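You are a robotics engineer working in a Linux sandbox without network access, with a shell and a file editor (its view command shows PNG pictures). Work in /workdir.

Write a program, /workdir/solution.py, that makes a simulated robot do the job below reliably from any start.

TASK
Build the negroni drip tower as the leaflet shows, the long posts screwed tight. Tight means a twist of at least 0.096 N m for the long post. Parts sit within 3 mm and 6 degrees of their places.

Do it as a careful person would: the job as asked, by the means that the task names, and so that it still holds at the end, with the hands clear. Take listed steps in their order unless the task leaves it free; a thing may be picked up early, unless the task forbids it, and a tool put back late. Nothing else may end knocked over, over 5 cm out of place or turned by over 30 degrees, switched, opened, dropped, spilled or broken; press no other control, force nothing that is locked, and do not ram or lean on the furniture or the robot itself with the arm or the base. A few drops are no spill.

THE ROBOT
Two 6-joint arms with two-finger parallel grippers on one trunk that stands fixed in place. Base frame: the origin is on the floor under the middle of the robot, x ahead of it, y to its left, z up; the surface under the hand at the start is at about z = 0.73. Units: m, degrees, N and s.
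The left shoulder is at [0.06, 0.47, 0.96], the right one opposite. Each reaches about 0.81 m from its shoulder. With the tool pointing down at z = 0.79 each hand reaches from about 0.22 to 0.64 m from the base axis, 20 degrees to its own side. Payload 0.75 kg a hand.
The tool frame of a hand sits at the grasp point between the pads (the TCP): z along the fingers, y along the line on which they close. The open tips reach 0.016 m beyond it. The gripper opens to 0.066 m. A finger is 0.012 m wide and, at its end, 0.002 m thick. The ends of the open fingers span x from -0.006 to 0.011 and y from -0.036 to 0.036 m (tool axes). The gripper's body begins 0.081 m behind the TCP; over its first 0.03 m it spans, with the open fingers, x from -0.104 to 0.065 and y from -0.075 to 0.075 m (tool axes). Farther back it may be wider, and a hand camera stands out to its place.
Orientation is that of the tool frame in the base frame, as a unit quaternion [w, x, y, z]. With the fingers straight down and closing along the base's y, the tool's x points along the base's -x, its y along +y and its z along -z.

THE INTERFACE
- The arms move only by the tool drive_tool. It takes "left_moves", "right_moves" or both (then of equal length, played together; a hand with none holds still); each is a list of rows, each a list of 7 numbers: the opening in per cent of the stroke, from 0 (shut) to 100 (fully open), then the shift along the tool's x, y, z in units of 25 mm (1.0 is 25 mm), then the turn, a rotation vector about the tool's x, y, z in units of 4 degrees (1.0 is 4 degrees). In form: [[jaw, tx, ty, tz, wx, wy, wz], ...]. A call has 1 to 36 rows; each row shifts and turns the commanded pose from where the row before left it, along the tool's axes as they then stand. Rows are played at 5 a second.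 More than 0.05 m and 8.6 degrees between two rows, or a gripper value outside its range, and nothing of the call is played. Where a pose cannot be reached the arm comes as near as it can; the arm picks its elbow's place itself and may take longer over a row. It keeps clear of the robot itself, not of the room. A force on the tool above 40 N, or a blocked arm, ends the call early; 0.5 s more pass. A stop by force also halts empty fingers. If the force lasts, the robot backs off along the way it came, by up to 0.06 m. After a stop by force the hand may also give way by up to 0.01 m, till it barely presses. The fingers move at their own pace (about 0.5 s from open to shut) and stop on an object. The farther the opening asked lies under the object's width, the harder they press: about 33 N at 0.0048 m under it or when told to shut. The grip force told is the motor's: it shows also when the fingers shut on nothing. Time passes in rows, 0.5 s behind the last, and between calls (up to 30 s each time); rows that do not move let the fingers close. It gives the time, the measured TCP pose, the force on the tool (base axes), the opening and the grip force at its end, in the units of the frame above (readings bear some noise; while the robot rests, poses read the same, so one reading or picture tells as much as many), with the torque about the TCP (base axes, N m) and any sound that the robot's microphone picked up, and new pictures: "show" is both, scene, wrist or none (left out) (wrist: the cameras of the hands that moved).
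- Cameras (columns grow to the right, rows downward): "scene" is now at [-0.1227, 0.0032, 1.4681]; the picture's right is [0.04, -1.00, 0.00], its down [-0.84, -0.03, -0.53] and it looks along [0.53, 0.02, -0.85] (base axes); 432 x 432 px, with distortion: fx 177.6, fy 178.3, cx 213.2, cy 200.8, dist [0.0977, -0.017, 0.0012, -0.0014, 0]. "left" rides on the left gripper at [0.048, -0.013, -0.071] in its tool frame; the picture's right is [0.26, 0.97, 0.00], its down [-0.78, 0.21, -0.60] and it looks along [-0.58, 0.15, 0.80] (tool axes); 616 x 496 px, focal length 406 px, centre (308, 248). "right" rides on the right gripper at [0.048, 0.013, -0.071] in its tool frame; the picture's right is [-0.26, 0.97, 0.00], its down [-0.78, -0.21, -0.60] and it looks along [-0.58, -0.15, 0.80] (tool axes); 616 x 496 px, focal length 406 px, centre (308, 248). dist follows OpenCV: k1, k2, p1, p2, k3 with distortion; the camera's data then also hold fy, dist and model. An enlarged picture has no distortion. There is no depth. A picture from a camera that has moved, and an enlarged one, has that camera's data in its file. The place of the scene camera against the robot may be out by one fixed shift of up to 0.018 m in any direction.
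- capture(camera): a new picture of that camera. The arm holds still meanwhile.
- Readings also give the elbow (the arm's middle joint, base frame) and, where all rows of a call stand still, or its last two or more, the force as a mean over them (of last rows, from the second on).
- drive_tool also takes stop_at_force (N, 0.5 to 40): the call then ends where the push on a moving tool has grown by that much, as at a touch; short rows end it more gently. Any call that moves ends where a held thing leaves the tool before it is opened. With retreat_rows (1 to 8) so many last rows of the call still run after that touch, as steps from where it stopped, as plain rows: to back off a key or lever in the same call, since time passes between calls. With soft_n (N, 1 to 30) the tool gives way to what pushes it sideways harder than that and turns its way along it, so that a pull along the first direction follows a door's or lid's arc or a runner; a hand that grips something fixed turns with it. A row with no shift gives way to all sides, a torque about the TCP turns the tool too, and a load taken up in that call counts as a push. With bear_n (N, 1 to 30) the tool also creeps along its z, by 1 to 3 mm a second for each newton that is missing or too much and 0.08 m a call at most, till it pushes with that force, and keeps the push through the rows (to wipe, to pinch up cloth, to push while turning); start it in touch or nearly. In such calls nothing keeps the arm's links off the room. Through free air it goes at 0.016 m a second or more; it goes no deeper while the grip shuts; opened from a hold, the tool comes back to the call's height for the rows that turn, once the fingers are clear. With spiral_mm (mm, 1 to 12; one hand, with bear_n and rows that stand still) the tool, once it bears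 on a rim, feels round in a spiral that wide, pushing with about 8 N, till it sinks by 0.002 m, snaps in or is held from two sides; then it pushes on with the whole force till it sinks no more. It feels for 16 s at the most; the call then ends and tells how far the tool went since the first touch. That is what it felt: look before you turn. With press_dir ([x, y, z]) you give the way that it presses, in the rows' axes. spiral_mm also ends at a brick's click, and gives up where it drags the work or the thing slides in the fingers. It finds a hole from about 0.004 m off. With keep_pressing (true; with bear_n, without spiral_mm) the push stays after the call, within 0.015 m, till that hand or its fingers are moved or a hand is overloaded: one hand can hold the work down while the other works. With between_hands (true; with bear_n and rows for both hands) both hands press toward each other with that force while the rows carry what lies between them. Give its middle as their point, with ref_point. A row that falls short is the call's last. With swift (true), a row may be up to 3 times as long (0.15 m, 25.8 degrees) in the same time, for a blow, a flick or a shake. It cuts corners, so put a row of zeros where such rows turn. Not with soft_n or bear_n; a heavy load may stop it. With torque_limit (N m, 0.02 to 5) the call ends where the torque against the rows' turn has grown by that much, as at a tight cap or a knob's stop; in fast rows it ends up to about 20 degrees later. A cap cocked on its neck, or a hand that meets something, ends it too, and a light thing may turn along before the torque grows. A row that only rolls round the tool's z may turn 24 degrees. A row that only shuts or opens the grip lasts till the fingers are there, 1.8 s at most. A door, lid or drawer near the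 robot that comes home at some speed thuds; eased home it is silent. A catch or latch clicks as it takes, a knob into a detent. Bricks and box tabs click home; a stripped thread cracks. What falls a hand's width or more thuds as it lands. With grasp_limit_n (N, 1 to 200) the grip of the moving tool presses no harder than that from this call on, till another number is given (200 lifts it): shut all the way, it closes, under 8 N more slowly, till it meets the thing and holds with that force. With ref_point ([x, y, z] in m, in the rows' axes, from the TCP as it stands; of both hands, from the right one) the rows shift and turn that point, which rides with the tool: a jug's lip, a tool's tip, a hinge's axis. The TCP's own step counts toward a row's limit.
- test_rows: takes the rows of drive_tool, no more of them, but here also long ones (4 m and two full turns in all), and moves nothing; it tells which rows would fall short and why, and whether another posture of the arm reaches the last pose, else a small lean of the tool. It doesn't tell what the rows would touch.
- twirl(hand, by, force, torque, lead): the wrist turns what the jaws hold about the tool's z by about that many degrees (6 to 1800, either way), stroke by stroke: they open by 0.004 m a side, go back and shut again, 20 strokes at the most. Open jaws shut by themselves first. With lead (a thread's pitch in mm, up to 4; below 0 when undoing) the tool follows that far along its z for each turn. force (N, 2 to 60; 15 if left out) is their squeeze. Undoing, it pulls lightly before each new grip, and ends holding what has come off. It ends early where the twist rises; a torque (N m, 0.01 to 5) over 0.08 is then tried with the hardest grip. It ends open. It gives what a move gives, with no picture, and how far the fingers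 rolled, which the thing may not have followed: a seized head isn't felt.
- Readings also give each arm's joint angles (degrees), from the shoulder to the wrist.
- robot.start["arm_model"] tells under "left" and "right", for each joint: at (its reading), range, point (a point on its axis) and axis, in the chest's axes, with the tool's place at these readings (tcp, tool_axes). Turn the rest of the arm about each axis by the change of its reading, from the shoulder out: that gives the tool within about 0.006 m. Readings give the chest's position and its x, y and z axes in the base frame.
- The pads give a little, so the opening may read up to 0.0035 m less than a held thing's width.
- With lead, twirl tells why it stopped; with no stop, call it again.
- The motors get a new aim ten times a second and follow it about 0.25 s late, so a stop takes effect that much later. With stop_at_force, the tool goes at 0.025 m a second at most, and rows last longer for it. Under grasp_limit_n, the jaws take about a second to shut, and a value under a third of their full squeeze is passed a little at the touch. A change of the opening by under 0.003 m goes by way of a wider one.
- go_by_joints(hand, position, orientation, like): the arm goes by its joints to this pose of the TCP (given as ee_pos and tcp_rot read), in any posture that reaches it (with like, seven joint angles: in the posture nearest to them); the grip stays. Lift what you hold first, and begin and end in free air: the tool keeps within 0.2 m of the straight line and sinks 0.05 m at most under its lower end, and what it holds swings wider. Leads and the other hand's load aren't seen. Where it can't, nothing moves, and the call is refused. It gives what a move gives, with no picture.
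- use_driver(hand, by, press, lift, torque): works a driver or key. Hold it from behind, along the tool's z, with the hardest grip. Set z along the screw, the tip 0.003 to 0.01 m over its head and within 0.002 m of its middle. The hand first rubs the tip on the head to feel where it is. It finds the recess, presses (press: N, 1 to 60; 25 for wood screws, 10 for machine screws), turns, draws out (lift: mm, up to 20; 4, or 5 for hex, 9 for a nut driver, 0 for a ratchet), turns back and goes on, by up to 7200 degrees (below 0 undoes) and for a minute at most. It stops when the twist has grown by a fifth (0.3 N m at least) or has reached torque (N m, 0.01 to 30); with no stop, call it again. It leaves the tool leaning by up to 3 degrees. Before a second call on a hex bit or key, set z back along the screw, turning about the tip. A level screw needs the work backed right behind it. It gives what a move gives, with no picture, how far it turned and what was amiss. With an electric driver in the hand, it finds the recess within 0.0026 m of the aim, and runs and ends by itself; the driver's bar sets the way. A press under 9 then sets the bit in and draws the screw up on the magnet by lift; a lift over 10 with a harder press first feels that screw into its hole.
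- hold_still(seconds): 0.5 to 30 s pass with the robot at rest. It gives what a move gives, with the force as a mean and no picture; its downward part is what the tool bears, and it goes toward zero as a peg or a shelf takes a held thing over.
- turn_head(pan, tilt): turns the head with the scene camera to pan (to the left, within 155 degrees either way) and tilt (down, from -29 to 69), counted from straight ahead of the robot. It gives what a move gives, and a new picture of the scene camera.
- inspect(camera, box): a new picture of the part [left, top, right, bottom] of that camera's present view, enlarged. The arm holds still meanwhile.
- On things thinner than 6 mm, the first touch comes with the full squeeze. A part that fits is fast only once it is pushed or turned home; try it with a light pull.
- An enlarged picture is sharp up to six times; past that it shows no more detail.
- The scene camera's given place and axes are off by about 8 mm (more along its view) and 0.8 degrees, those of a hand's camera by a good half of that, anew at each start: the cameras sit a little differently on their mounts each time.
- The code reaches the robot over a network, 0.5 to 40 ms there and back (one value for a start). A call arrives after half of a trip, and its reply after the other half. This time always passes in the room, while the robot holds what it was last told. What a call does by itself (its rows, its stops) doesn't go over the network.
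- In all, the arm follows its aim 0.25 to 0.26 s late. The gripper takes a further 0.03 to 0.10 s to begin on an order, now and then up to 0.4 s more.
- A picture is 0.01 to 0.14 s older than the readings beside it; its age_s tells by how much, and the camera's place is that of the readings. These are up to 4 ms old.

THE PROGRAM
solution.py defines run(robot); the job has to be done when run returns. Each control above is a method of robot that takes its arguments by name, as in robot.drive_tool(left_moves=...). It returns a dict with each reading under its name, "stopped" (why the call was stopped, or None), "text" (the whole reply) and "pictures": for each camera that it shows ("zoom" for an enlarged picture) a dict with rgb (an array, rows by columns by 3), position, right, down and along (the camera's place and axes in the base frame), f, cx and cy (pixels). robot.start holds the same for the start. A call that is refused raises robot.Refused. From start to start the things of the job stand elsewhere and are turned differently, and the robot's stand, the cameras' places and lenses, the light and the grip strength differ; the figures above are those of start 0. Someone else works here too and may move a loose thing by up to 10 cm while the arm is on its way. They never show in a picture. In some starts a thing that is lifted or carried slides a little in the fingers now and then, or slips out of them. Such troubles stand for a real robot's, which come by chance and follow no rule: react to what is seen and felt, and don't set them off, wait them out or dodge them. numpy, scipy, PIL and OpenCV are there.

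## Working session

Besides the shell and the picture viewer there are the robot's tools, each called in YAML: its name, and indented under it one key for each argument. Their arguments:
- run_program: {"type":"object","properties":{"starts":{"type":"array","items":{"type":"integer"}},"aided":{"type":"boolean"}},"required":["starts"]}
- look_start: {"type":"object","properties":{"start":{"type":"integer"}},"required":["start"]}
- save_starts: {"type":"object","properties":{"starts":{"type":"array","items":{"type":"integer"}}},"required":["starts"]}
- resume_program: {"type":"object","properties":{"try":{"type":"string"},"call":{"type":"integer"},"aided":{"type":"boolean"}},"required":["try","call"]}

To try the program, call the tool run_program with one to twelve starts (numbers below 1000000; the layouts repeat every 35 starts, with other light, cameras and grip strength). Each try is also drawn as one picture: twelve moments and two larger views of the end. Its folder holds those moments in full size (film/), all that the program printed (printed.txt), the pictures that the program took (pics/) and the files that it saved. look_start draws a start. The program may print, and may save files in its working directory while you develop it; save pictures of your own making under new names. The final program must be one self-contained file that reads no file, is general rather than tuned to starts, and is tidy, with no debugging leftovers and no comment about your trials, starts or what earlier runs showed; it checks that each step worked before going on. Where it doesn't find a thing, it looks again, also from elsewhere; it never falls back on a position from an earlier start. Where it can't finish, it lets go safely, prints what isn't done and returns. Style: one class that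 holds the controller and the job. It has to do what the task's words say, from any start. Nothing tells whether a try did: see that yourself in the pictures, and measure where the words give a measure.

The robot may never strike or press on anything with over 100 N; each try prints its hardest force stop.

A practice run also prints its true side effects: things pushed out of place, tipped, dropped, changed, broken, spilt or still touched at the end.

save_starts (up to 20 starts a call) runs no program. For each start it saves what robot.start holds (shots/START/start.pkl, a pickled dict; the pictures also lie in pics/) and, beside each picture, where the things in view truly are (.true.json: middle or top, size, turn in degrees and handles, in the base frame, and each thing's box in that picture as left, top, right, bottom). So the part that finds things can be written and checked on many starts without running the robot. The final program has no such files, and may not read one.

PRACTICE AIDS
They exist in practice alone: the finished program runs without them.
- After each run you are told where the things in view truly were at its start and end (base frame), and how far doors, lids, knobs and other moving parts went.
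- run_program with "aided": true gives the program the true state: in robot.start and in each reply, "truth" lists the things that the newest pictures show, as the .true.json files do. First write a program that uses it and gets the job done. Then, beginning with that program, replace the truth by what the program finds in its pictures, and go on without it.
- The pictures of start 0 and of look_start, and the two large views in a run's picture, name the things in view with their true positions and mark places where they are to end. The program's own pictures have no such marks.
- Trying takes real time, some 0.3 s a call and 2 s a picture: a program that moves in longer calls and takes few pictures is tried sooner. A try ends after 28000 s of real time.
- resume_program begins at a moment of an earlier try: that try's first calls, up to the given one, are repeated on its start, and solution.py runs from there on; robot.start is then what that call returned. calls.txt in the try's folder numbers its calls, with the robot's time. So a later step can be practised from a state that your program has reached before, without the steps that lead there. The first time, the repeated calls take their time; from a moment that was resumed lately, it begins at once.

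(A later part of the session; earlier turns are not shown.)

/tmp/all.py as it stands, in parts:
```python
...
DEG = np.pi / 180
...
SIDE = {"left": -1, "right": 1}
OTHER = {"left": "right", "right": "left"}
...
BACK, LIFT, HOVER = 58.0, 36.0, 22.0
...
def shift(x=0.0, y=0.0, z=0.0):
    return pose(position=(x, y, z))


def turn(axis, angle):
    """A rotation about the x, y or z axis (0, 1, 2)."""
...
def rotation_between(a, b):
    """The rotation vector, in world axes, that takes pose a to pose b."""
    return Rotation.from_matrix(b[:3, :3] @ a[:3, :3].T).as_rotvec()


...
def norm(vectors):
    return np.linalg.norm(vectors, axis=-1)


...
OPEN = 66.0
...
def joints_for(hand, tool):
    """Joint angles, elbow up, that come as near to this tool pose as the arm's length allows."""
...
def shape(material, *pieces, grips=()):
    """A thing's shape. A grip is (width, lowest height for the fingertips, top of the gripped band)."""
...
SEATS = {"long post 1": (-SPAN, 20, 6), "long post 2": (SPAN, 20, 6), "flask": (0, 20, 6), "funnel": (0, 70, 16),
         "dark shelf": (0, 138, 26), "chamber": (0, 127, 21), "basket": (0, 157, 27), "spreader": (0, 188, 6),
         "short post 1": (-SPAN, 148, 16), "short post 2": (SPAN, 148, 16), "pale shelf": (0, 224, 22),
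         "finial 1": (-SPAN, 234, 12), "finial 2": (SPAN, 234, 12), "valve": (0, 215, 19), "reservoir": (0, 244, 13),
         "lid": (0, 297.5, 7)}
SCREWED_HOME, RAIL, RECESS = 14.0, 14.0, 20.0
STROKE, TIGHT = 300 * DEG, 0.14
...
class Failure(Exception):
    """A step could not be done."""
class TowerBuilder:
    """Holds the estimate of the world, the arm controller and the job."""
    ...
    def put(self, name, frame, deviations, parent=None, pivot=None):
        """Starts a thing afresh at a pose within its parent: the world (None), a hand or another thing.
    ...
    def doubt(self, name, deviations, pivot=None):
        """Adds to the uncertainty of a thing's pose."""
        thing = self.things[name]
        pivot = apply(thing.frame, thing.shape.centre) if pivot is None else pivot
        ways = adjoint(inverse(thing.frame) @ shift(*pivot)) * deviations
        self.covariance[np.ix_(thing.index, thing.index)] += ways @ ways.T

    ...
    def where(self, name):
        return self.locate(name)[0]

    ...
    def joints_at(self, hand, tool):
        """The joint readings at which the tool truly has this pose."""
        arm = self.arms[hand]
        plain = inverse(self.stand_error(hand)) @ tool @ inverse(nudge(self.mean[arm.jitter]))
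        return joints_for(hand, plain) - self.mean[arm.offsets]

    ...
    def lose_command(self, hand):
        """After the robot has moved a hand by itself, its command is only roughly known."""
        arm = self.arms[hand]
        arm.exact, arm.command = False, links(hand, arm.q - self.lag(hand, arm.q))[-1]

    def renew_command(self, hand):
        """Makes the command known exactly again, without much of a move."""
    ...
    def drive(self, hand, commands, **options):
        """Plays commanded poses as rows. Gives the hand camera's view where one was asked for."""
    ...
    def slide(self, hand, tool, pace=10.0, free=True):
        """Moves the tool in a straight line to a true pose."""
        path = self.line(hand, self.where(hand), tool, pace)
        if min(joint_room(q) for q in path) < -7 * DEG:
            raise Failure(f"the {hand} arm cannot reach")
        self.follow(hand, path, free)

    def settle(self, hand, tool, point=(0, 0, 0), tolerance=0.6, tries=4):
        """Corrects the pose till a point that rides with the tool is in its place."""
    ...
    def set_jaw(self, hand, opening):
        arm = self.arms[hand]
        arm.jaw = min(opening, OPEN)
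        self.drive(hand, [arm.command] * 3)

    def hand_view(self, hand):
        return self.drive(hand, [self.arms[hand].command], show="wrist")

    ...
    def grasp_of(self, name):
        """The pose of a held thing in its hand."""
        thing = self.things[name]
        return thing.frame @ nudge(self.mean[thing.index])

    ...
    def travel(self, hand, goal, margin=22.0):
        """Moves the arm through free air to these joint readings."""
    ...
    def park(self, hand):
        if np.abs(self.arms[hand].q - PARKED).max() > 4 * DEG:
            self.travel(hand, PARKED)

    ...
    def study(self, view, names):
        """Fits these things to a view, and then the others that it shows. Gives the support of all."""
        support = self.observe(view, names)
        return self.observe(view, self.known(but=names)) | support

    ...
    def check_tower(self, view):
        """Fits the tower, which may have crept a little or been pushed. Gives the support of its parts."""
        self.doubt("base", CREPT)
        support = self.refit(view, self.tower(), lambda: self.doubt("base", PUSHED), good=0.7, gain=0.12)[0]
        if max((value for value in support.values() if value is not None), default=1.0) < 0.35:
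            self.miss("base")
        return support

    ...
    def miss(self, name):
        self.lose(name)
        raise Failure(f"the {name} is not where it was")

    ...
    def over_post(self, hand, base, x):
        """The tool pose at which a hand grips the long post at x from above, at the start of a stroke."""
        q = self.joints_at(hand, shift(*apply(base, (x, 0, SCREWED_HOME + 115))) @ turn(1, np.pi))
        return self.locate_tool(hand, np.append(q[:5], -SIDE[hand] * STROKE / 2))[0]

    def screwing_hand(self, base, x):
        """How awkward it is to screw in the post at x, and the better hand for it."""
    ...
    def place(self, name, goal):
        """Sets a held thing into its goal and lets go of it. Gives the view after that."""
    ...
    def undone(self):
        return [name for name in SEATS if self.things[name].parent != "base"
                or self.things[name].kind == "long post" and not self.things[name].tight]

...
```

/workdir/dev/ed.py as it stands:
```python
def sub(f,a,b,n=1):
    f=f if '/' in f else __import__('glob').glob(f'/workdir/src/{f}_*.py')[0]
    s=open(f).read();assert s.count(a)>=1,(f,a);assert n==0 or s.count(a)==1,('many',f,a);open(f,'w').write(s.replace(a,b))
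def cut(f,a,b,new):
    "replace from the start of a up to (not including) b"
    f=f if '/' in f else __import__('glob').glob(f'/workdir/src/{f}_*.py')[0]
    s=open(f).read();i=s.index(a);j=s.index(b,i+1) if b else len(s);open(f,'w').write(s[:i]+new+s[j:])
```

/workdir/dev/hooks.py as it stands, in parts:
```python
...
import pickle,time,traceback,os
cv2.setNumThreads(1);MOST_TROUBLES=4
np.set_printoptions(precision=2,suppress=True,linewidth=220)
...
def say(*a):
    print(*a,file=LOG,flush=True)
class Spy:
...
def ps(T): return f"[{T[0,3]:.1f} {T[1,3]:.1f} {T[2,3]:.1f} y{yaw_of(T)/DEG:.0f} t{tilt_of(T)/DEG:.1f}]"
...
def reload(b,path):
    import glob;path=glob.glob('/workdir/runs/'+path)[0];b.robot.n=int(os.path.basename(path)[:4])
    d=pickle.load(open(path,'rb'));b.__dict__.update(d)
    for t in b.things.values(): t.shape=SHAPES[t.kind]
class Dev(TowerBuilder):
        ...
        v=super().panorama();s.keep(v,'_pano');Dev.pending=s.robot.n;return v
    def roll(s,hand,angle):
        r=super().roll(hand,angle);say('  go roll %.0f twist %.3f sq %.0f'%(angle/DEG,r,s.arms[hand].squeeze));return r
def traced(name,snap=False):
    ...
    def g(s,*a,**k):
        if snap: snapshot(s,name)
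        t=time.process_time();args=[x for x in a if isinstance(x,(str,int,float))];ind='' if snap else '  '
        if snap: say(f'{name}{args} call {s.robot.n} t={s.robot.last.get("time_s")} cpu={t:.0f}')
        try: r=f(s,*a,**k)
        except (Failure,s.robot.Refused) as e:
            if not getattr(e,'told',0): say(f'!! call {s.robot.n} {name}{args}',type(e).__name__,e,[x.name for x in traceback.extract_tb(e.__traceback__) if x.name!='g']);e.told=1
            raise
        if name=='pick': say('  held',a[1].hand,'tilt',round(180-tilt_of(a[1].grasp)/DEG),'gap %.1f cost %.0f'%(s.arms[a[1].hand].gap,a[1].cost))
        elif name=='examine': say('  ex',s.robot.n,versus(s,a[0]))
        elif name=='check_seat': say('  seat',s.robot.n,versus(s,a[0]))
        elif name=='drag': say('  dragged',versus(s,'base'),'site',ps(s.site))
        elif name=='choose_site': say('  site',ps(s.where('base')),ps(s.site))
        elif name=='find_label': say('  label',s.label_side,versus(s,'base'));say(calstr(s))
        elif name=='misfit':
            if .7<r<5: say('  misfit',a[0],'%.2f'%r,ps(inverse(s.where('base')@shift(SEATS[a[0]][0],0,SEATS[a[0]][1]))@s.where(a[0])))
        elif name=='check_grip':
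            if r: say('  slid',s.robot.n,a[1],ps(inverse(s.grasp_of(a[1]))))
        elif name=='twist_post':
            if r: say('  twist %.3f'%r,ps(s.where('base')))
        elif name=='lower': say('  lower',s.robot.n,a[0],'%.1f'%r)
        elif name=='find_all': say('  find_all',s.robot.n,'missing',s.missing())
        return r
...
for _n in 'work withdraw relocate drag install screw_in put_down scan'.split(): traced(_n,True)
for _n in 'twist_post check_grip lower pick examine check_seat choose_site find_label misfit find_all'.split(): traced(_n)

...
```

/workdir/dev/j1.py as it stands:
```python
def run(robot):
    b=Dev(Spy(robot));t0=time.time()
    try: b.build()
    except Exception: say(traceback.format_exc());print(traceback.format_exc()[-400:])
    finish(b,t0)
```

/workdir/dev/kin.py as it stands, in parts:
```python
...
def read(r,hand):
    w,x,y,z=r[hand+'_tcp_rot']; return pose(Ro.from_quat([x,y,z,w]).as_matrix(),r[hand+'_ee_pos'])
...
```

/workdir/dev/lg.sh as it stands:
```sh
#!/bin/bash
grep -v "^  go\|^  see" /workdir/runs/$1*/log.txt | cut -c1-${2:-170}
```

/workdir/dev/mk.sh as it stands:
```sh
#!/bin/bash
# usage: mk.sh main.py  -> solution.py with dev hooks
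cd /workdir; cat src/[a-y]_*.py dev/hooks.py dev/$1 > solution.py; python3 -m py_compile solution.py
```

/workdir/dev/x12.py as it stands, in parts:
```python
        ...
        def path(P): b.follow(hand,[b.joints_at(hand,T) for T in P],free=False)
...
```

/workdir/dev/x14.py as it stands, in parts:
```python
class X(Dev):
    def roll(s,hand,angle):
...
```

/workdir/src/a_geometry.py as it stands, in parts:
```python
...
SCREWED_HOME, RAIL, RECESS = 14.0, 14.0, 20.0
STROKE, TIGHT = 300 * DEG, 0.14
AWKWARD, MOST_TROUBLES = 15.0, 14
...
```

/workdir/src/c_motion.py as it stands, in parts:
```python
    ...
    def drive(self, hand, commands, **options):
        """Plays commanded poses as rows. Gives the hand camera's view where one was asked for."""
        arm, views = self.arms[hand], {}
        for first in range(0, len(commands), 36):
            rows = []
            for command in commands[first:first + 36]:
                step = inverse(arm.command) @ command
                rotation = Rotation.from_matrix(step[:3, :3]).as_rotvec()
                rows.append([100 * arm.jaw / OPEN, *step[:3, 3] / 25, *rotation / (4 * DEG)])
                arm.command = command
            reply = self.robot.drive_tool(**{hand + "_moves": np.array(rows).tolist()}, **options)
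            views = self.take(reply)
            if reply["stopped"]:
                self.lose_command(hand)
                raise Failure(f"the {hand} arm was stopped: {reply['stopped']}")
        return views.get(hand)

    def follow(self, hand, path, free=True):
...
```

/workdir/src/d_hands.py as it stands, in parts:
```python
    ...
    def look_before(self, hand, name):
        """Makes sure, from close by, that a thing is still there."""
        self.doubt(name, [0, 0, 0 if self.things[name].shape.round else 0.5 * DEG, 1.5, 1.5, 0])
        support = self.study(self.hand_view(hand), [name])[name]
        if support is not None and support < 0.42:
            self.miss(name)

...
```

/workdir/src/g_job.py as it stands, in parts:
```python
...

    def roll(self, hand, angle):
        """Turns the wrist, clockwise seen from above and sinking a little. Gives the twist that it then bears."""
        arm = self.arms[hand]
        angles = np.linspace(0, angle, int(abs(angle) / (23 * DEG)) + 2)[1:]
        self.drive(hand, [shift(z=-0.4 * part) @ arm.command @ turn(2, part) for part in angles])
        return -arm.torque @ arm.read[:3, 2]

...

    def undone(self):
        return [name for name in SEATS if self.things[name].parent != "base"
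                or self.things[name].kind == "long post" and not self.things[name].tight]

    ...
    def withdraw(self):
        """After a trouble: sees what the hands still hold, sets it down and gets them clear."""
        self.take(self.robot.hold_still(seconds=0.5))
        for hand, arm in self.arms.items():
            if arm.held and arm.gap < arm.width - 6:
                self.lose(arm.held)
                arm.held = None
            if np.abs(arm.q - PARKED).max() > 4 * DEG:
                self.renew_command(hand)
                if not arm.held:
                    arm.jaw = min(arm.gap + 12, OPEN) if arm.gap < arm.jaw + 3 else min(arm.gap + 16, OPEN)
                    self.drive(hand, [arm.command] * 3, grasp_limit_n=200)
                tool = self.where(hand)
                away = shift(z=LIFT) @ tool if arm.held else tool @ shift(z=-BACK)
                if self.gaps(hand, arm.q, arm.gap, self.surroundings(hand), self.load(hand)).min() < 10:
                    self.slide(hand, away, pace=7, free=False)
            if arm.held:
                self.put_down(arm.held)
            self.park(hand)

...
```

```bash
cd /workdir && cat > dev/x15.py <<'EOF'
def run(robot):
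    b=Dev(Spy(robot));reload(b,'030_start6/st/0287_screw_in.pkl')
    name='long post 2';x=SEATS[name][0];hand=b.screwing_hand(b.where('base'),x)[1];arm=b.arms[hand]
    def height_left():
        b.doubt(name,[0.4*DEG,0.4*DEG,0,0.2,0.2,1.5],pivot=(x,0,RECESS));b.doubt('base',[0,0,1*DEG,1,1,0]);b.check_tower(b.hand_view(hand))
        return b.grasp_of(name)[2,3]-SCREWED_HOME
    def lag(): return rotation_between(arm.read,arm.command)@arm.read[:3,2]/DEG
    def lag6(): return SIDE[hand]*(joints_for(hand,arm.command)[5]/DEG-b.robot.last[hand+'_joint angles'][-1])
    def tw(): return -arm.torque@arm.read[:3,2]
    def grip():
        h=height_left();tool=b.over_post(hand,b.where('base'),x);b.slide(hand,tool,pace=8);b.settle(hand,tool,tolerance=.9,tries=3)
        arm.jaw=0;b.drive(hand,[arm.command]*3,grasp_limit_n=200);say('GRIP h %.1f'%h,ps(b.where('base')),arm.gap,arm.squeeze)
    def back():
        arm.jaw=38;b.drive(hand,[arm.command]*2)
        if not arm.exact: b.renew_command(hand)
        TowerBuilder.roll(b,hand,-SIDE[hand]*arm.q[5]-STROKE/2)
    try:
        b.park(OTHER[hand]);arm.jaw=38
        b.travel(hand,b.joints_at(hand,b.over_post(hand,b.where('base'),x)@shift(z=-BACK)))
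        stops=0
        for k in range(9):
            grip()
            if k==0:
                for n in range(13):
                    TowerBuilder.roll(b,hand,23*DEG);say('R lag %.2f %.2f tw %.3f'%(lag(),lag6(),tw()),arm.gap)
            else:
                t0=b.robot.last['time_s'];n=25 if not stops else 5
                try: b.drive(hand,[shift(z=-0.4*p)@arm.command@turn(2,p) for p in np.arange(1,n+1)*12*DEG],torque_limit=0.13);say('FULL',lag(),lag6(),tw())
                except Failure as e:
                    say('STOP q6',arm.q[5]/DEG,'tw',tw(),arm.gap,ps(b.where(hand)),b.robot.last['time_s']-t0,e);stops+=1
            back()
            if stops>=2: break
        for k in range(3):
            grip()
            for n in range(3):
                TowerBuilder.roll(b,hand,(8,12,23)[k]*DEG);say('R lag %.2f %.2f tw %.3f'%(lag(),lag6(),tw()),arm.gap)
                if k==2: break
            for n in range(2):
                b.drive(hand,[arm.command]*4);say('S lag %.2f %.2f tw %.3f'%(lag(),lag6(),tw()),[ (k,v) for k,v in b.robot.last.items() if 'mean' in k])
            back()
        grip();back()
    except Exception: say(traceback.format_exc()[-600:])
EOF
dev/mk.sh x15.py
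```

```text
(no output)
```

resume_program:
  try: "030_start6"
  call: 287
  aided: true

```text
start 6: the program ran to its end; ended at 796 s after 104 calls; force stops 0; side effects: none; picture: runs/032_start6/film.png
truly, at the start (base frame, m): tower base middle [0.532, 0.113, 0.743], turned -89.0 degrees; short post middle [0.685, 0.244, 0.801], turned -86.0 degrees; finial middle [0.334, 0.084, 0.743], turned -161.0 degrees; short post middle [0.689, 0.184, 0.801], turned -86.0 degrees; finial middle [0.376, 0.092, 0.743], turned -63.0 degrees; dark shelf middle [0.417, 0.368, 0.749], turned -58.0 degrees; pale shelf middle [0.502, 0.421, 0.749], turned -58.0 degrees; flask middle [0.639, 0.111, 0.763], turned 88.0 degrees; copper funnel middle [0.482, -0.198, 0.746], turned 155.0 degrees; infusion chamber middle [0.453, -0.102, 0.758], turned 130.0 degrees; peel basket middle [0.403, -0.365, 0.748], turned -24.0 degrees; drip spreader middle [0.397, -0.183, 0.737], turned -56.0 degrees; drip valve middle [0.538, -0.4, 0.751], turned -16.0 degrees; reservoir middle [0.639, 0.006, 0.76], turned -3.0 degrees; reservoir lid middle [0.368, -0.001, 0.743], turned 138.0 degrees; long post middle [0.676, 0.363, 0.815], turned 94.0 degrees
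truly, at the end (base frame, m): tower base middle [0.346, 0.017, 0.743], turned -90.0 degrees; dark shelf middle [0.417, 0.368, 0.749], turned -58.0 degrees; pale shelf middle [0.502, 0.421, 0.749], turned -58.0 degrees; copper funnel middle [0.482, -0.198, 0.746], turned 155.0 degrees; infusion chamber middle [0.453, -0.102, 0.758], turned 130.0 degrees; peel basket middle [0.403, -0.365, 0.748], turned -24.0 degrees; drip spreader middle [0.397, -0.183, 0.737], turned -56.0 degrees; drip valve middle [0.538, -0.4, 0.751], turned -16.0 degrees; reservoir middle [0.639, 0.006, 0.76], turned -3.0 degrees; reservoir lid middle [0.466, -0.437, 0.743], turned 138.0 degrees; long post middle [0.346, -0.049, 0.819], turned 21.0 degrees; long post middle [0.347, 0.083, 0.819], turned 42.0 degrees; shelf rest middle [0.459, 0.394, 0.737], turned -58.0 degrees; glassware block middle [0.59, -0.19, 0.744], turned -90.0 degrees; valve block middle [0.48, -0.28, 0.744], turned -90.0 degrees
```

```bash
cd /workdir && dev/lg.sh 032_start6 330; grep -c . runs/032_start6/log.txt
```

```text
GRIP h 6.1 [350.1 15.3 730.0 y90 t0.1] 19.5 28.3
R lag 0.45 0.37 tw 0.001 19.5
R lag 0.71 0.57 tw 0.071 19.5
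R lag 0.64 0.57 tw 0.054 19.5
R lag 0.48 0.37 tw 0.054 19.5
R lag 0.79 0.57 tw 0.066 19.5
R lag 0.45 0.17 tw 0.034 19.5
R lag 0.60 0.37 tw 0.032 19.5
R lag 0.56 0.27 tw 0.065 19.5
R lag 0.82 0.47 tw 0.057 19.5
R lag 0.70 0.47 tw 0.003 19.5
R lag 0.88 0.57 tw 0.023 19.5
R lag 0.81 0.57 tw 0.056 19.5
R lag 0.72 0.37 tw 0.010 19.5
GRIP h 4.9 [350.5 15.6 730.0 y90 t0.1] 19.5 28.0
FULL 0.5632699277733064 0.7646179544541098 0.06718384292185199
GRIP h 4.1 [349.7 16.1 730.0 y90 t0.1] 19.5 28.0
FULL 0.6052958431205867 0.5920316481584962 0.04847397335915524
GRIP h 3.1 [349.6 16.1 730.0 y90 t0.1] 19.5 27.9
FULL 0.4506256664926638 0.47359670696184253 0.029360540119116842
GRIP h 2.2 [349.6 17.0 730.0 y90 t0.1] 19.5 28.9
  CALL 338 drive_tool | stopped in row 22 (left hand): the torque grew by the amount asked; the commanded pose is now the measured one | left joints allow a turn about the tool's z of: [70.0, -270.0] | stopped in row 22 (left hand): the torque grew by the amount asked; the commanded pose is now the measured one
STOP q6 -101.98743322883807 tw -0.12787117267183898 19.5 [349.3 84.1 857.7 y25 t179.8] 5.5 the left arm was stopped: stopped in row 22 (left hand): the torque grew by the amount asked; the commanded pose is now the measured one
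GRIP h 1.5 [350.7 19.1 730.0 y90 t0.1] 19.5 28.1
  CALL 347 drive_tool | stopped in row 3 (left hand): the torque grew by the amount asked; the commanded pose is now the measured one | left joints allow a turn about the tool's z of: [320.0, -30.0] | stopped in row 3 (left hand): the torque grew by the amount asked; the commanded pose is now the measured one
STOP q6 143.54525979829404 tw -0.09364376358865428 19.5 [350.7 83.7 858.4 y-89 t179.8] 1.0 the left arm was stopped: stopped in row 3 (left hand): the torque grew by the amount asked; the commanded pose is now the measured one
GRIP h 1.2 [350.5 19.2 730.0 y90 t0.1] 19.5 28.0
R lag 1.06 1.17 tw 0.153 19.5
R lag 1.51 1.57 tw 0.181 19.5
R lag 1.59 1.77 tw 0.220 19.5
S lag 1.43 1.67 tw 0.202 [('left_mean force', [-4.01, 4.24, 1.78]), ('right_mean force', [0.11, -0.11, -0.06])]
S lag 1.43 1.67 tw 0.181 [('left_mean force', [-4.09, 4.31, 2.09]), ('right_mean force', [-0.04, 0.39, 0.09])]
GRIP h 1.1 [350.4 19.0 730.0 y90 t0.1] 19.5 28.2
R lag 1.39 1.46 tw 0.157 19.8
R lag 1.40 1.46 tw 0.193 19.5
R lag 1.41 1.36 tw 0.171 19.8
S lag 1.06 1.16 tw 0.159 [('left_mean force', [3.63, -5.4, -0.06]), ('right_mean force', [0.03, -0.17, 0.18])]
S lag 1.06 1.06 tw 0.168 [('left_mean force', [3.5, -5.15, -0.5]), ('right_mean force', [-0.16, -0.04, -0.01])]
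GRIP h 1.2 [350.5 19.1 730.0 y90 t0.1] 19.5 28.1
R lag 1.24 1.16 tw 0.153 19.5
S lag 0.99 0.96 tw 0.101 [('left_mean force', [4.04, -5.98, -1.69]), ('right_mean force', [0.02, 0.03, 0.03])]
S lag 0.99 0.96 tw 0.109 [('left_mean force', [3.61, -5.9, -2.2]), ('right_mean force', [-0.14, 0.02, -0.18])]
GRIP h 1.2 [350.3 19.5 730.0 y90 t0.1] 19.5 28.1
83
```

```bash
cd /workdir && cp -r src /tmp/src_v5 && grep -h "END" runs/030_start*/log.txt; python3 - <<'EOF'
import sys;sys.path.insert(0,'dev')
from ed import *
cut('g','    def roll(self','    def undone(','''    def roll(self, hand, angle, pace, **options):
        """Turns the wrist, clockwise seen from above and sinking a little. Gives the twist that it then bears."""
        arm = self.arms[hand]
        angles = np.linspace(0, angle, int(abs(angle) / pace) + 2)[1:]
        self.drive(hand, [shift(z=-0.4 * part) @ arm.command @ turn(2, part) for part in angles], **options)
        return -arm.torque @ arm.read[:3, 2]

    def screw_in(self, name):
        """Turns a long post in strokes till it is snug, then on till the pads slip with well over the twist asked for."""
        x = SEATS[name][0]
        hand = self.screwing_hand(self.where("base"), x)[1]
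        if hand is None:
            raise Failure(f"the {name} is out of reach")
        arm, snug = self.arms[hand], False

        def height_left():
            self.doubt(name, [0.4 * DEG, 0.4 * DEG, 0, 0.2, 0.2, 1.5], pivot=(x, 0, RECESS))
            self.doubt("base", [0, 0, 1 * DEG, 1, 1, 0])
            self.check_tower(self.hand_view(hand))
            return self.grasp_of(name)[2, 3] - SCREWED_HOME

        self.park(OTHER[hand])
        arm.jaw = 38
        self.travel(hand, self.joints_at(hand, self.over_post(hand, self.where("base"), x) @ shift(z=-BACK)))
        for count in range(16):
            height_left()
            tool = self.over_post(hand, self.where("base"), x)
            if count == 0:
                self.slide(hand, tool, pace=8)
            self.settle(hand, tool, tolerance=0.9, tries=3)
            self.set_jaw(hand, 0)
            if arm.gap < 14:
                self.miss(name)
            if snug:
                twist = np.mean([self.roll(hand, 10 * DEG, 12 * DEG) for _ in range(3)])
                snug = twist > 0.7 * SNUG
            else:
                self.roll(hand, STROKE, 15 * DEG, torque_limit=SNUG)
                twist, snug = 0.0, not arm.exact
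            if arm.gap < 14:
                raise Failure(f"the {name} has left the fingers")
            self.set_jaw(hand, 38)
            if not arm.exact:
                self.renew_command(hand)
            if twist > TIGHT and height_left() < 2.5:
                self.put(name, shift(x, 0, SCREWED_HOME), [0.1 * DEG, 0.1 * DEG, 0, 0.15, 0.15, 0.15], "base")
                self.things[name].tight = True
                self.slide(hand, self.where(hand) @ shift(z=-BACK), free=False)
                return
            self.roll(hand, -SIDE[hand] * arm.q[5] - STROKE / 2, 23 * DEG)
        raise Failure(f"the {name} does not get tight")

''')
sub('a','STROKE, TIGHT = 300 * DEG, 0.14','STROKE, SNUG, TIGHT = 300 * DEG, 0.1, 0.14')
sub('c','''                self.lose_command(hand)
                raise Failure(f"the {hand} arm was stopped: {reply['stopped']}")
''','''                self.lose_command(hand)
                if "torque grew" not in reply["stopped"]:
                    raise Failure(f"the {hand} arm was stopped: {reply['stopped']}")
''')
sub('g','self.drive(hand, [arm.command] * 3, grasp_limit_n=200)','self.set_jaw(hand, arm.jaw)')
sub('g','''                    arm.jaw = min(arm.gap + 12, OPEN) if arm.gap < arm.jaw + 3 else min(arm.gap + 16, OPEN)
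                    self.set_jaw(hand, arm.jaw)
''','''                    self.set_jaw(hand, arm.gap + (12 if arm.gap < arm.jaw + 3 else 16))
''')
sub('d','''        """Makes sure, from close by, that a thing is still there."""
        self.doubt(name, [0, 0, 0 if self.things[name].shape.round else 0.5 * DEG, 1.5, 1.5, 0])
        support = self.study(self.hand_view(hand), [name])[name]
        if support is not None and support < 0.42:
''','''        """Makes sure, from close by, that a thing is still there, unless it has just been found again at this very place."""
        thing = self.things[name]
        found_again = any(norm((hint - self.where(name))[:3, 3]) < 6 for hint in thing.hints[:1])
        self.doubt(name, [0, 0, 0 if thing.shape.round else 0.5 * DEG, 1.5, 1.5, 0])
        support = self.study(self.hand_view(hand), [name])[name]
        if support is not None and support < (0.3 if thing.shape.glass else 0.42) and not found_again:
''')
s=open('dev/hooks.py').read()
s=s.replace('''    def roll(s,hand,angle):
        r=super().roll(hand,angle);say('  go roll %.0f twist %.3f sq %.0f'%(angle/DEG,r,s.arms[hand].squeeze));return r''','''    def roll(s,hand,angle,pace,**k):
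        r=super().roll(hand,angle,pace,**k);say(('  roll' if 0<angle<1 else '  go roll')+' %.0f twist %.3f sq %.0f gap %.1f'%(angle/DEG,r,s.arms[hand].squeeze,s.arms[hand].gap));return r''')
s=s.replace("'twist_post check_grip","'check_grip").replace("MOST_TROUBLES=4","MOST_TROUBLES=5")
open('dev/hooks.py','w').write(s)
EOF
python3 dev/lint.py; dev/mk.sh j1.py; grep -n "hints" src/*.py | cut -c1-170
```

```text
END calls 730 pics 183 cpu 110 wall 1440 undone []
END calls 443 pics 127 cpu 127 wall 824 undone ['flask', 'funnel', 'dark shelf', 'chamber', 'basket', 'spreader', 'short post 1', 'short post 2', 'pale shelf', 'finial 1', 'finial 2', 'valve', 'reservoir', 'lid']
END calls 701 pics 204 cpu 137 wall 1376 undone ['spreader', 'short post 1', 'short post 2', 'pale shelf', 'finial 1', 'finial 2', 'valve', 'reservoir', 'lid']
END calls 381 pics 108 cpu 112 wall 752 undone ['flask', 'funnel', 'dark shelf', 'chamber', 'basket', 'spreader', 'short post 1', 'short post 2', 'pale shelf', 'finial 1', 'finial 2', 'valve', 'reservoir', 'lid']
END calls 846 pics 210 cpu 145 wall 1479 undone []
END calls 868 pics 214 cpu 141 wall 1596 undone []
undefined set()
no attr set() unused methods set()
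unused top set() lines 2085 long 2
src/b_sight.py:126:                                       frame=np.eye(4), parent=None, lost=True, hints=[], tight=False, reseated=0)
src/d_hands.py:190:        found_again = any(norm((hint - self.where(name))[:3, 3]) < 6 for hint in thing.hints[:1])
src/d_hands.py:224:        thing.hints = [self.where(name)]
src/d_hands.py:251:        self.things[name].hints.append(frame)
src/e_survey.py:142:        thing.hints = [self.where(name), *thing.hints[:2]]
src/e_survey.py:152:        form, hints = self.things[name].shape, self.things[name].hints
src/e_survey.py:153:        if not form.round and hints and frame[:3, 0] @ hints[0][:3, 0] < 0:
src/e_survey.py:189:        for hint in self.things[name].hints if near is None else [near]:
src/e_survey.py:211:            if name == twins[0] or self.things[name].hints:
src/e_survey.py:293:        hints = [hint[:3, 3] for name in self.missing() for hint in self.things[name].hints[:1]]
src/e_survey.py:294:        for place in sorted(places, key=lambda place: min([norm(place - hint) for hint in hints], default=place[0])):
```

run_program:
  starts: [7,8,9,10]
  aided: true

```text
start 7: the program ran to its end; ended at 1388 s after 630 calls; force stops 0; side effects: none; picture: runs/033_start7/film.png
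truly, at the start (base frame, m): tower base middle [0.546, 0.128, 0.743], turned 178.0 degrees; short post middle [0.625, 0.343, 0.801], turned -76.0 degrees; finial middle [0.527, -0.006, 0.743], turned -127.0 degrees; short post middle [0.64, 0.285, 0.801], turned -76.0 degrees; finial middle [0.341, -0.09, 0.743], turned 165.0 degrees; dark shelf middle [0.406, 0.352, 0.749], turned -85.0 degrees; pale shelf middle [0.506, 0.361, 0.749], turned -85.0 degrees; flask middle [0.307, -0.291, 0.763], turned 3.0 degrees; copper funnel middle [0.375, 0.087, 0.746], turned -45.0 degrees; infusion chamber middle [0.447, -0.181, 0.758], turned 78.0 degrees; peel basket middle [0.399, -0.392, 0.748], turned 101.0 degrees; drip spreader middle [0.333, -0.192, 0.737], turned -93.0 degrees; drip valve middle [0.301, 0.116, 0.751], turned -144.0 degrees; reservoir middle [0.555, -0.389, 0.756], turned 167.0 degrees; reservoir lid middle [0.455, -0.002, 0.743], turned 124.0 degrees; long post middle [0.596, 0.459, 0.815], turned 104.0 degrees
truly, at the end (base frame, m): tower base middle [0.35, 0.047, 0.743], turned 180.0 degrees; finial middle [0.416, 0.047, 0.977], turned -128.0 degrees; short post middle [0.284, 0.048, 0.927], turned -106.0 degrees; finial middle [0.284, 0.048, 0.977], turned 120.0 degrees; dark shelf middle [0.35, 0.048, 0.873], turned 0.0 degrees; pale shelf middle [0.35, 0.047, 0.959], turned -1.0 degrees; flask middle [0.35, 0.048, 0.783], turned -58.0 degrees; drip valve middle [0.35, 0.053, 0.967], turned -178.0 degrees; reservoir middle [0.35, 0.048, 1.004], turned -37.0 degrees; reservoir lid middle [0.35, 0.048, 1.04], turned 141.0 degrees; long post middle [0.284, 0.048, 0.819], turned 40.0 degrees; shelf rest middle [0.456, 0.356, 0.737], turned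 -85.0 degrees; valve block middle [0.43, -0.28, 0.744], turned -90.0 degrees
The tower is built.

start 8: the program ran to its end; ended at 1754 s after 741 calls; force stops 0; side effects: none; picture: runs/033_start8/film.png
truly, at the start (base frame, m): tower base middle [0.362, 0.069, 0.743], turned 117.0 degrees; short post middle [0.681, 0.269, 0.801], turned -77.0 degrees; finial middle [0.298, -0.127, 0.743], turned -177.0 degrees; short post middle [0.694, 0.211, 0.801], turned -77.0 degrees; finial middle [0.562, 0.154, 0.743], turned 177.0 degrees; dark shelf middle [0.458, 0.334, 0.749], turned -102.0 degrees; pale shelf middle [0.556, 0.314, 0.749], turned -102.0 degrees; flask middle [0.417, -0.109, 0.763], turned 166.0 degrees; copper funnel middle [0.618, -0.36, 0.746], turned -87.0 degrees; infusion chamber middle [0.417, -0.203, 0.758], turned 142.0 degrees; peel basket middle [0.649, 0.062, 0.748], turned 130.0 degrees; drip spreader middle [0.333, -0.239, 0.737], turned -67.0 degrees; drip valve middle [0.623, -0.236, 0.751], turned -61.0 degrees; reservoir middle [0.263, -0.28, 0.757], turned -40.0 degrees; reservoir lid middle [0.303, -0.378, 0.743], turned 101.0 degrees; long post middle [0.654, 0.386, 0.815], turned 103.0 degrees
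truly, at the end (base frame, m): tower base middle [0.333, 0.013, 0.743], turned 116.0 degrees; short post middle [0.361, -0.046, 0.927], turned -123.0 degrees; finial middle [0.305, 0.073, 0.977], turned -121.0 degrees; short post middle [0.304, 0.073, 0.927], turned -141.0 degrees; finial middle [0.361, -0.046, 0.977], turned 143.0 degrees; dark shelf middle [0.333, 0.014, 0.873], turned -64.0 degrees; pale shelf middle [0.333, 0.013, 0.959], turned -65.0 degrees; flask middle [0.333, 0.014, 0.783], turned -126.0 degrees; copper funnel middle [0.333, 0.014, 0.816], turned -173.0 degrees; infusion chamber middle [0.333, 0.014, 0.886], turned 180.0 degrees; peel basket middle [0.334, 0.014, 0.905], turned 27.0 degrees; drip spreader middle [0.334, 0.014, 0.925], turned 3.0 degrees; drip valve middle [0.338, 0.016, 0.967], turned 119.0 degrees; reservoir middle [0.334, 0.014, 1.004], turned 132.0 degrees; reservoir lid middle [0.334, 0.013, 1.04], turned -113.0 degrees; long post middle [0.361, -0.046, 0.819], turned 13.0 degrees
The tower is built.

start 9: the program ran to its end; ended at 1507 s after 646 calls; force stops 0; side effects: none; picture: runs/033_start9/film.png
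truly, at the start (base frame, m): tower base middle [0.383, 0.005, 0.743], turned -82.0 degrees; short post middle [0.588, 0.213, 0.801], turned -72.0 degrees; finial middle [0.268, -0.067, 0.743], turned -25.0 degrees; short post middle [0.606, 0.156, 0.801], turned -72.0 degrees; finial middle [0.229, -0.071, 0.743], turned 24.0 degrees; dark shelf middle [0.348, 0.228, 0.749], turned -89.0 degrees; pale shelf middle [0.448, 0.23, 0.749], turned -89.0 degrees; flask middle [0.375, -0.169, 0.763], turned 85.0 degrees; copper funnel middle [0.537, -0.065, 0.746], turned 37.0 degrees; infusion chamber middle [0.387, -0.276, 0.758], turned -26.0 degrees; peel basket middle [0.279, -0.183, 0.748], turned -7.0 degrees; drip spreader middle [0.342, -0.498, 0.737], turned 58.0 degrees; drip valve middle [0.34, -0.404, 0.746], turned 124.0 degrees; reservoir middle [0.576, -0.375, 0.755], turned 154.0 degrees; reservoir lid middle [0.24, -0.429, 0.743], turned -31.0 degrees; long post middle [0.551, 0.327, 0.815], turned 108.0 degrees
truly, at the end (base frame, m): tower base middle [0.352, 0.026, 0.743], turned -82.0 degrees; short post middle [0.361, -0.04, 0.927], turned -120.0 degrees; finial middle [0.361, -0.04, 0.977], turned -78.0 degrees; short post middle [0.343, 0.091, 0.927], turned -98.0 degrees; finial middle [0.236, -0.071, 0.743], turned 12.0 degrees; dark shelf middle [0.352, 0.026, 0.873], turned -82.0 degrees; pale shelf middle [0.352, 0.025, 0.959], turned -82.0 degrees; flask middle [0.353, 0.026, 0.783], turned 97.0 degrees; copper funnel middle [0.353, 0.026, 0.816], turned 0.0 degrees; infusion chamber middle [0.352, 0.025, 0.886], turned 74.0 degrees; peel basket middle [0.351, 0.025, 0.905], turned -72.0 degrees; drip spreader middle [0.351, 0.025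, 0.925], turned -101.0 degrees; drip valve middle [0.413, -0.557, 0.751], turned 178.0 degrees; reservoir middle [0.576, -0.375, 0.755], turned 154.0 degrees; reservoir lid middle [0.24, -0.429, 0.743], turned -31.0 degrees; long post middle [0.361, -0.04, 0.819], turned 117.0 degrees
Not done: finial 2, valve, reservoir, lid (there is no way to bring the finial 2 to its place)

start 10: the program ran to its end; ended at 1726 s after 727 calls; force stops 0; side effects: none; picture: runs/033_start10/film.png
truly, at the start (base frame, m): tower base middle [0.484, -0.021, 0.743], turned -87.0 degrees; short post middle [0.628, 0.235, 0.801], turned -73.0 degrees; finial middle [0.38, -0.037, 0.743], turned 105.0 degrees; short post middle [0.645, 0.178, 0.801], turned -73.0 degrees; finial middle [0.287, -0.034, 0.743], turned 27.0 degrees; dark shelf middle [0.379, 0.242, 0.749], turned -60.0 degrees; pale shelf middle [0.466, 0.292, 0.749], turned -60.0 degrees; flask middle [0.36, -0.136, 0.763], turned 61.0 degrees; copper funnel middle [0.592, -0.023, 0.746], turned -146.0 degrees; infusion chamber middle [0.563, -0.285, 0.765], turned -88.0 degrees; peel basket middle [0.413, -0.478, 0.748], turned -116.0 degrees; drip spreader middle [0.432, -0.221, 0.737], turned -162.0 degrees; drip valve middle [0.285, -0.28, 0.751], turned -118.0 degrees; reservoir middle [0.459, -0.266, 0.76], turned -104.0 degrees; reservoir lid middle [0.302, -0.361, 0.743], turned -63.0 degrees; long post middle [0.593, 0.35, 0.815], turned 107.0 degrees
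truly, at the end (base frame, m): tower base middle [0.369, 0.02, 0.743], turned -94.0 degrees; short post middle [0.365, -0.046, 0.927], turned -124.0 degrees; finial middle [0.533, -0.304, 0.767], turned -174.0 degrees; short post middle [0.374, 0.086, 0.927], turned -94.0 degrees; finial middle [0.495, 0.465, 0.743], turned 26.0 degrees; dark shelf middle [0.37, 0.02, 0.873], turned -94.0 degrees; pale shelf middle [0.37, 0.02, 0.959], turned -94.0 degrees; flask middle [0.37, 0.021, 0.783], turned -32.0 degrees; copper funnel middle [0.37, 0.021, 0.816], turned 179.0 degrees; infusion chamber middle [0.37, 0.02, 0.886], turned -30.0 degrees; peel basket middle [0.37, 0.02, 0.905], turned 16.0 degrees; drip spreader middle [0.37, 0.02, 0.925], turned -68.0 degrees; drip valve middle [0.285, -0.28, 0.751], turned -118.0 degrees; reservoir middle [0.436, -0.253, 0.76], turned -104.0 degrees; reservoir lid middle [0.302, -0.361, 0.743], turned -63.0 degrees; long post middle [0.365, -0.046, 0.819], turned 41.0 degrees
Not done: finial 1, finial 2, valve, reservoir, lid (there is no way to bring the finial 1 to its place)
```

```bash
cd /workdir; for k in 7 8; do echo == $k; dev/lg.sh 033_start$k 200 | grep "!!\|CALL\|END\|OFF\|roll\|slid\|misfit"; done
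```

```text
== 7
  CALL 200 drive_tool | stopped in row 19 (left hand): the torque grew by the amount asked; the commanded pose is now the measured one | left joints allow a turn about the tool's z of: [80.0, -260.0] 
  roll 10 twist 0.219 sq 34 gap 19.5
  roll 10 twist 0.320 sq 33 gap 19.5
  roll 10 twist 0.231 sq 33 gap 19.5
  CALL 265 drive_tool | stopped in row 18 (left hand): the torque grew by the amount asked; the commanded pose is now the measured one | left joints allow a turn about the tool's z of: [80.0, -260.0] 
  roll 10 twist 0.283 sq 33 gap 19.5
  roll 10 twist 0.312 sq 33 gap 19.5
  roll 10 twist 0.313 sq 33 gap 19.5
  slid 290 flask [1.8 -0.5 74.3 y-30 t149.3]
  slid 346 dark shelf [-2.8 -0.1 12.8 y-0 t179.2]
  slid 360 chamber [1.1 3.1 49.6 y-105 t159.8]
  slid 471 short post 2 [0.6 0.7 41.2 y-120 t157.5]
  slid 494 pale shelf [-5.2 0.1 13.5 y0 t179.6]
  slid 534 finial 2 [0.0 0.5 23.1 y-75 t160.5]
END calls 628 pics 180 cpu 138 wall 1020 undone []
OFF ['valve[ 0 -6  0] t0 y-88']
== 8
!! call 121 work[] Failure not found: chamber ['work', 'survey']
  slid 179 long post 1 [-1.0 -1.7 104.5 y-120 t158.3]
  slid 187 long post 1 [-1.1 -1.8 104.4 y-120 t156.7]
  CALL 229 drive_tool | stopped in row 21 (right hand): the torque grew by the amount asked; the commanded pose is now the measured one | right joints allow a turn about the tool's z of: [30.0, -310.0
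  roll 10 twist 0.238 sq 33 gap 19.6
  roll 10 twist 0.186 sq 33 gap 19.6
  roll 10 twist 0.262 sq 32 gap 19.6
  CALL 299 drive_tool | stopped in row 19 (left hand): the torque grew by the amount asked; the commanded pose is now the measured one | left joints allow a turn about the tool's z of: [80.0, -260.0] 
  roll 10 twist 0.134 sq 34 gap 19.6
  roll 10 twist 0.340 sq 33 gap 19.6
  roll 10 twist 0.115 sq 33 gap 19.6
  CALL 348 drive_tool | stopped in row 8 (right hand): the held thing left the tool; the commanded pose is now the measured one | right joints allow a turn about the tool's z of: [180.0, -160.0] | sto
!! call 348 install['funnel'] Failure the right arm was stopped: stopped in row 8 (right hand): the held thing left the tool; the commanded pose is now the measured one ['install', 'place', 'hover', '
  slid 426 dark shelf [-3.0 -0.1 13.0 y0 t178.8]
  slid 473 basket [-8.0 4.4 45.6 y150 t137.3]
  slid 483 basket [-6.7 3.8 45.6 y150 t138.0]
  slid 538 short post 1 [-0.4 -0.8 40.8 y-121 t147.4]
  slid 549 short post 1 [0.0 -0.1 43.4 y-121 t152.0]
  slid 551 short post 1 [0.5 0.8 43.8 y-121 t149.5]
  slid 573 short post 2 [-0.9 -1.1 38.9 y-127 t144.1]
  slid 603 pale shelf [-2.0 0.1 17.1 y0 t169.1]
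  slid 681 valve [0.1 -0.6 52.0 y-71 t150.4]
END calls 739 pics 220 cpu 266 wall 1293 undone []
OFF ['valve[ 1 -6  0] t0 y-87']
```

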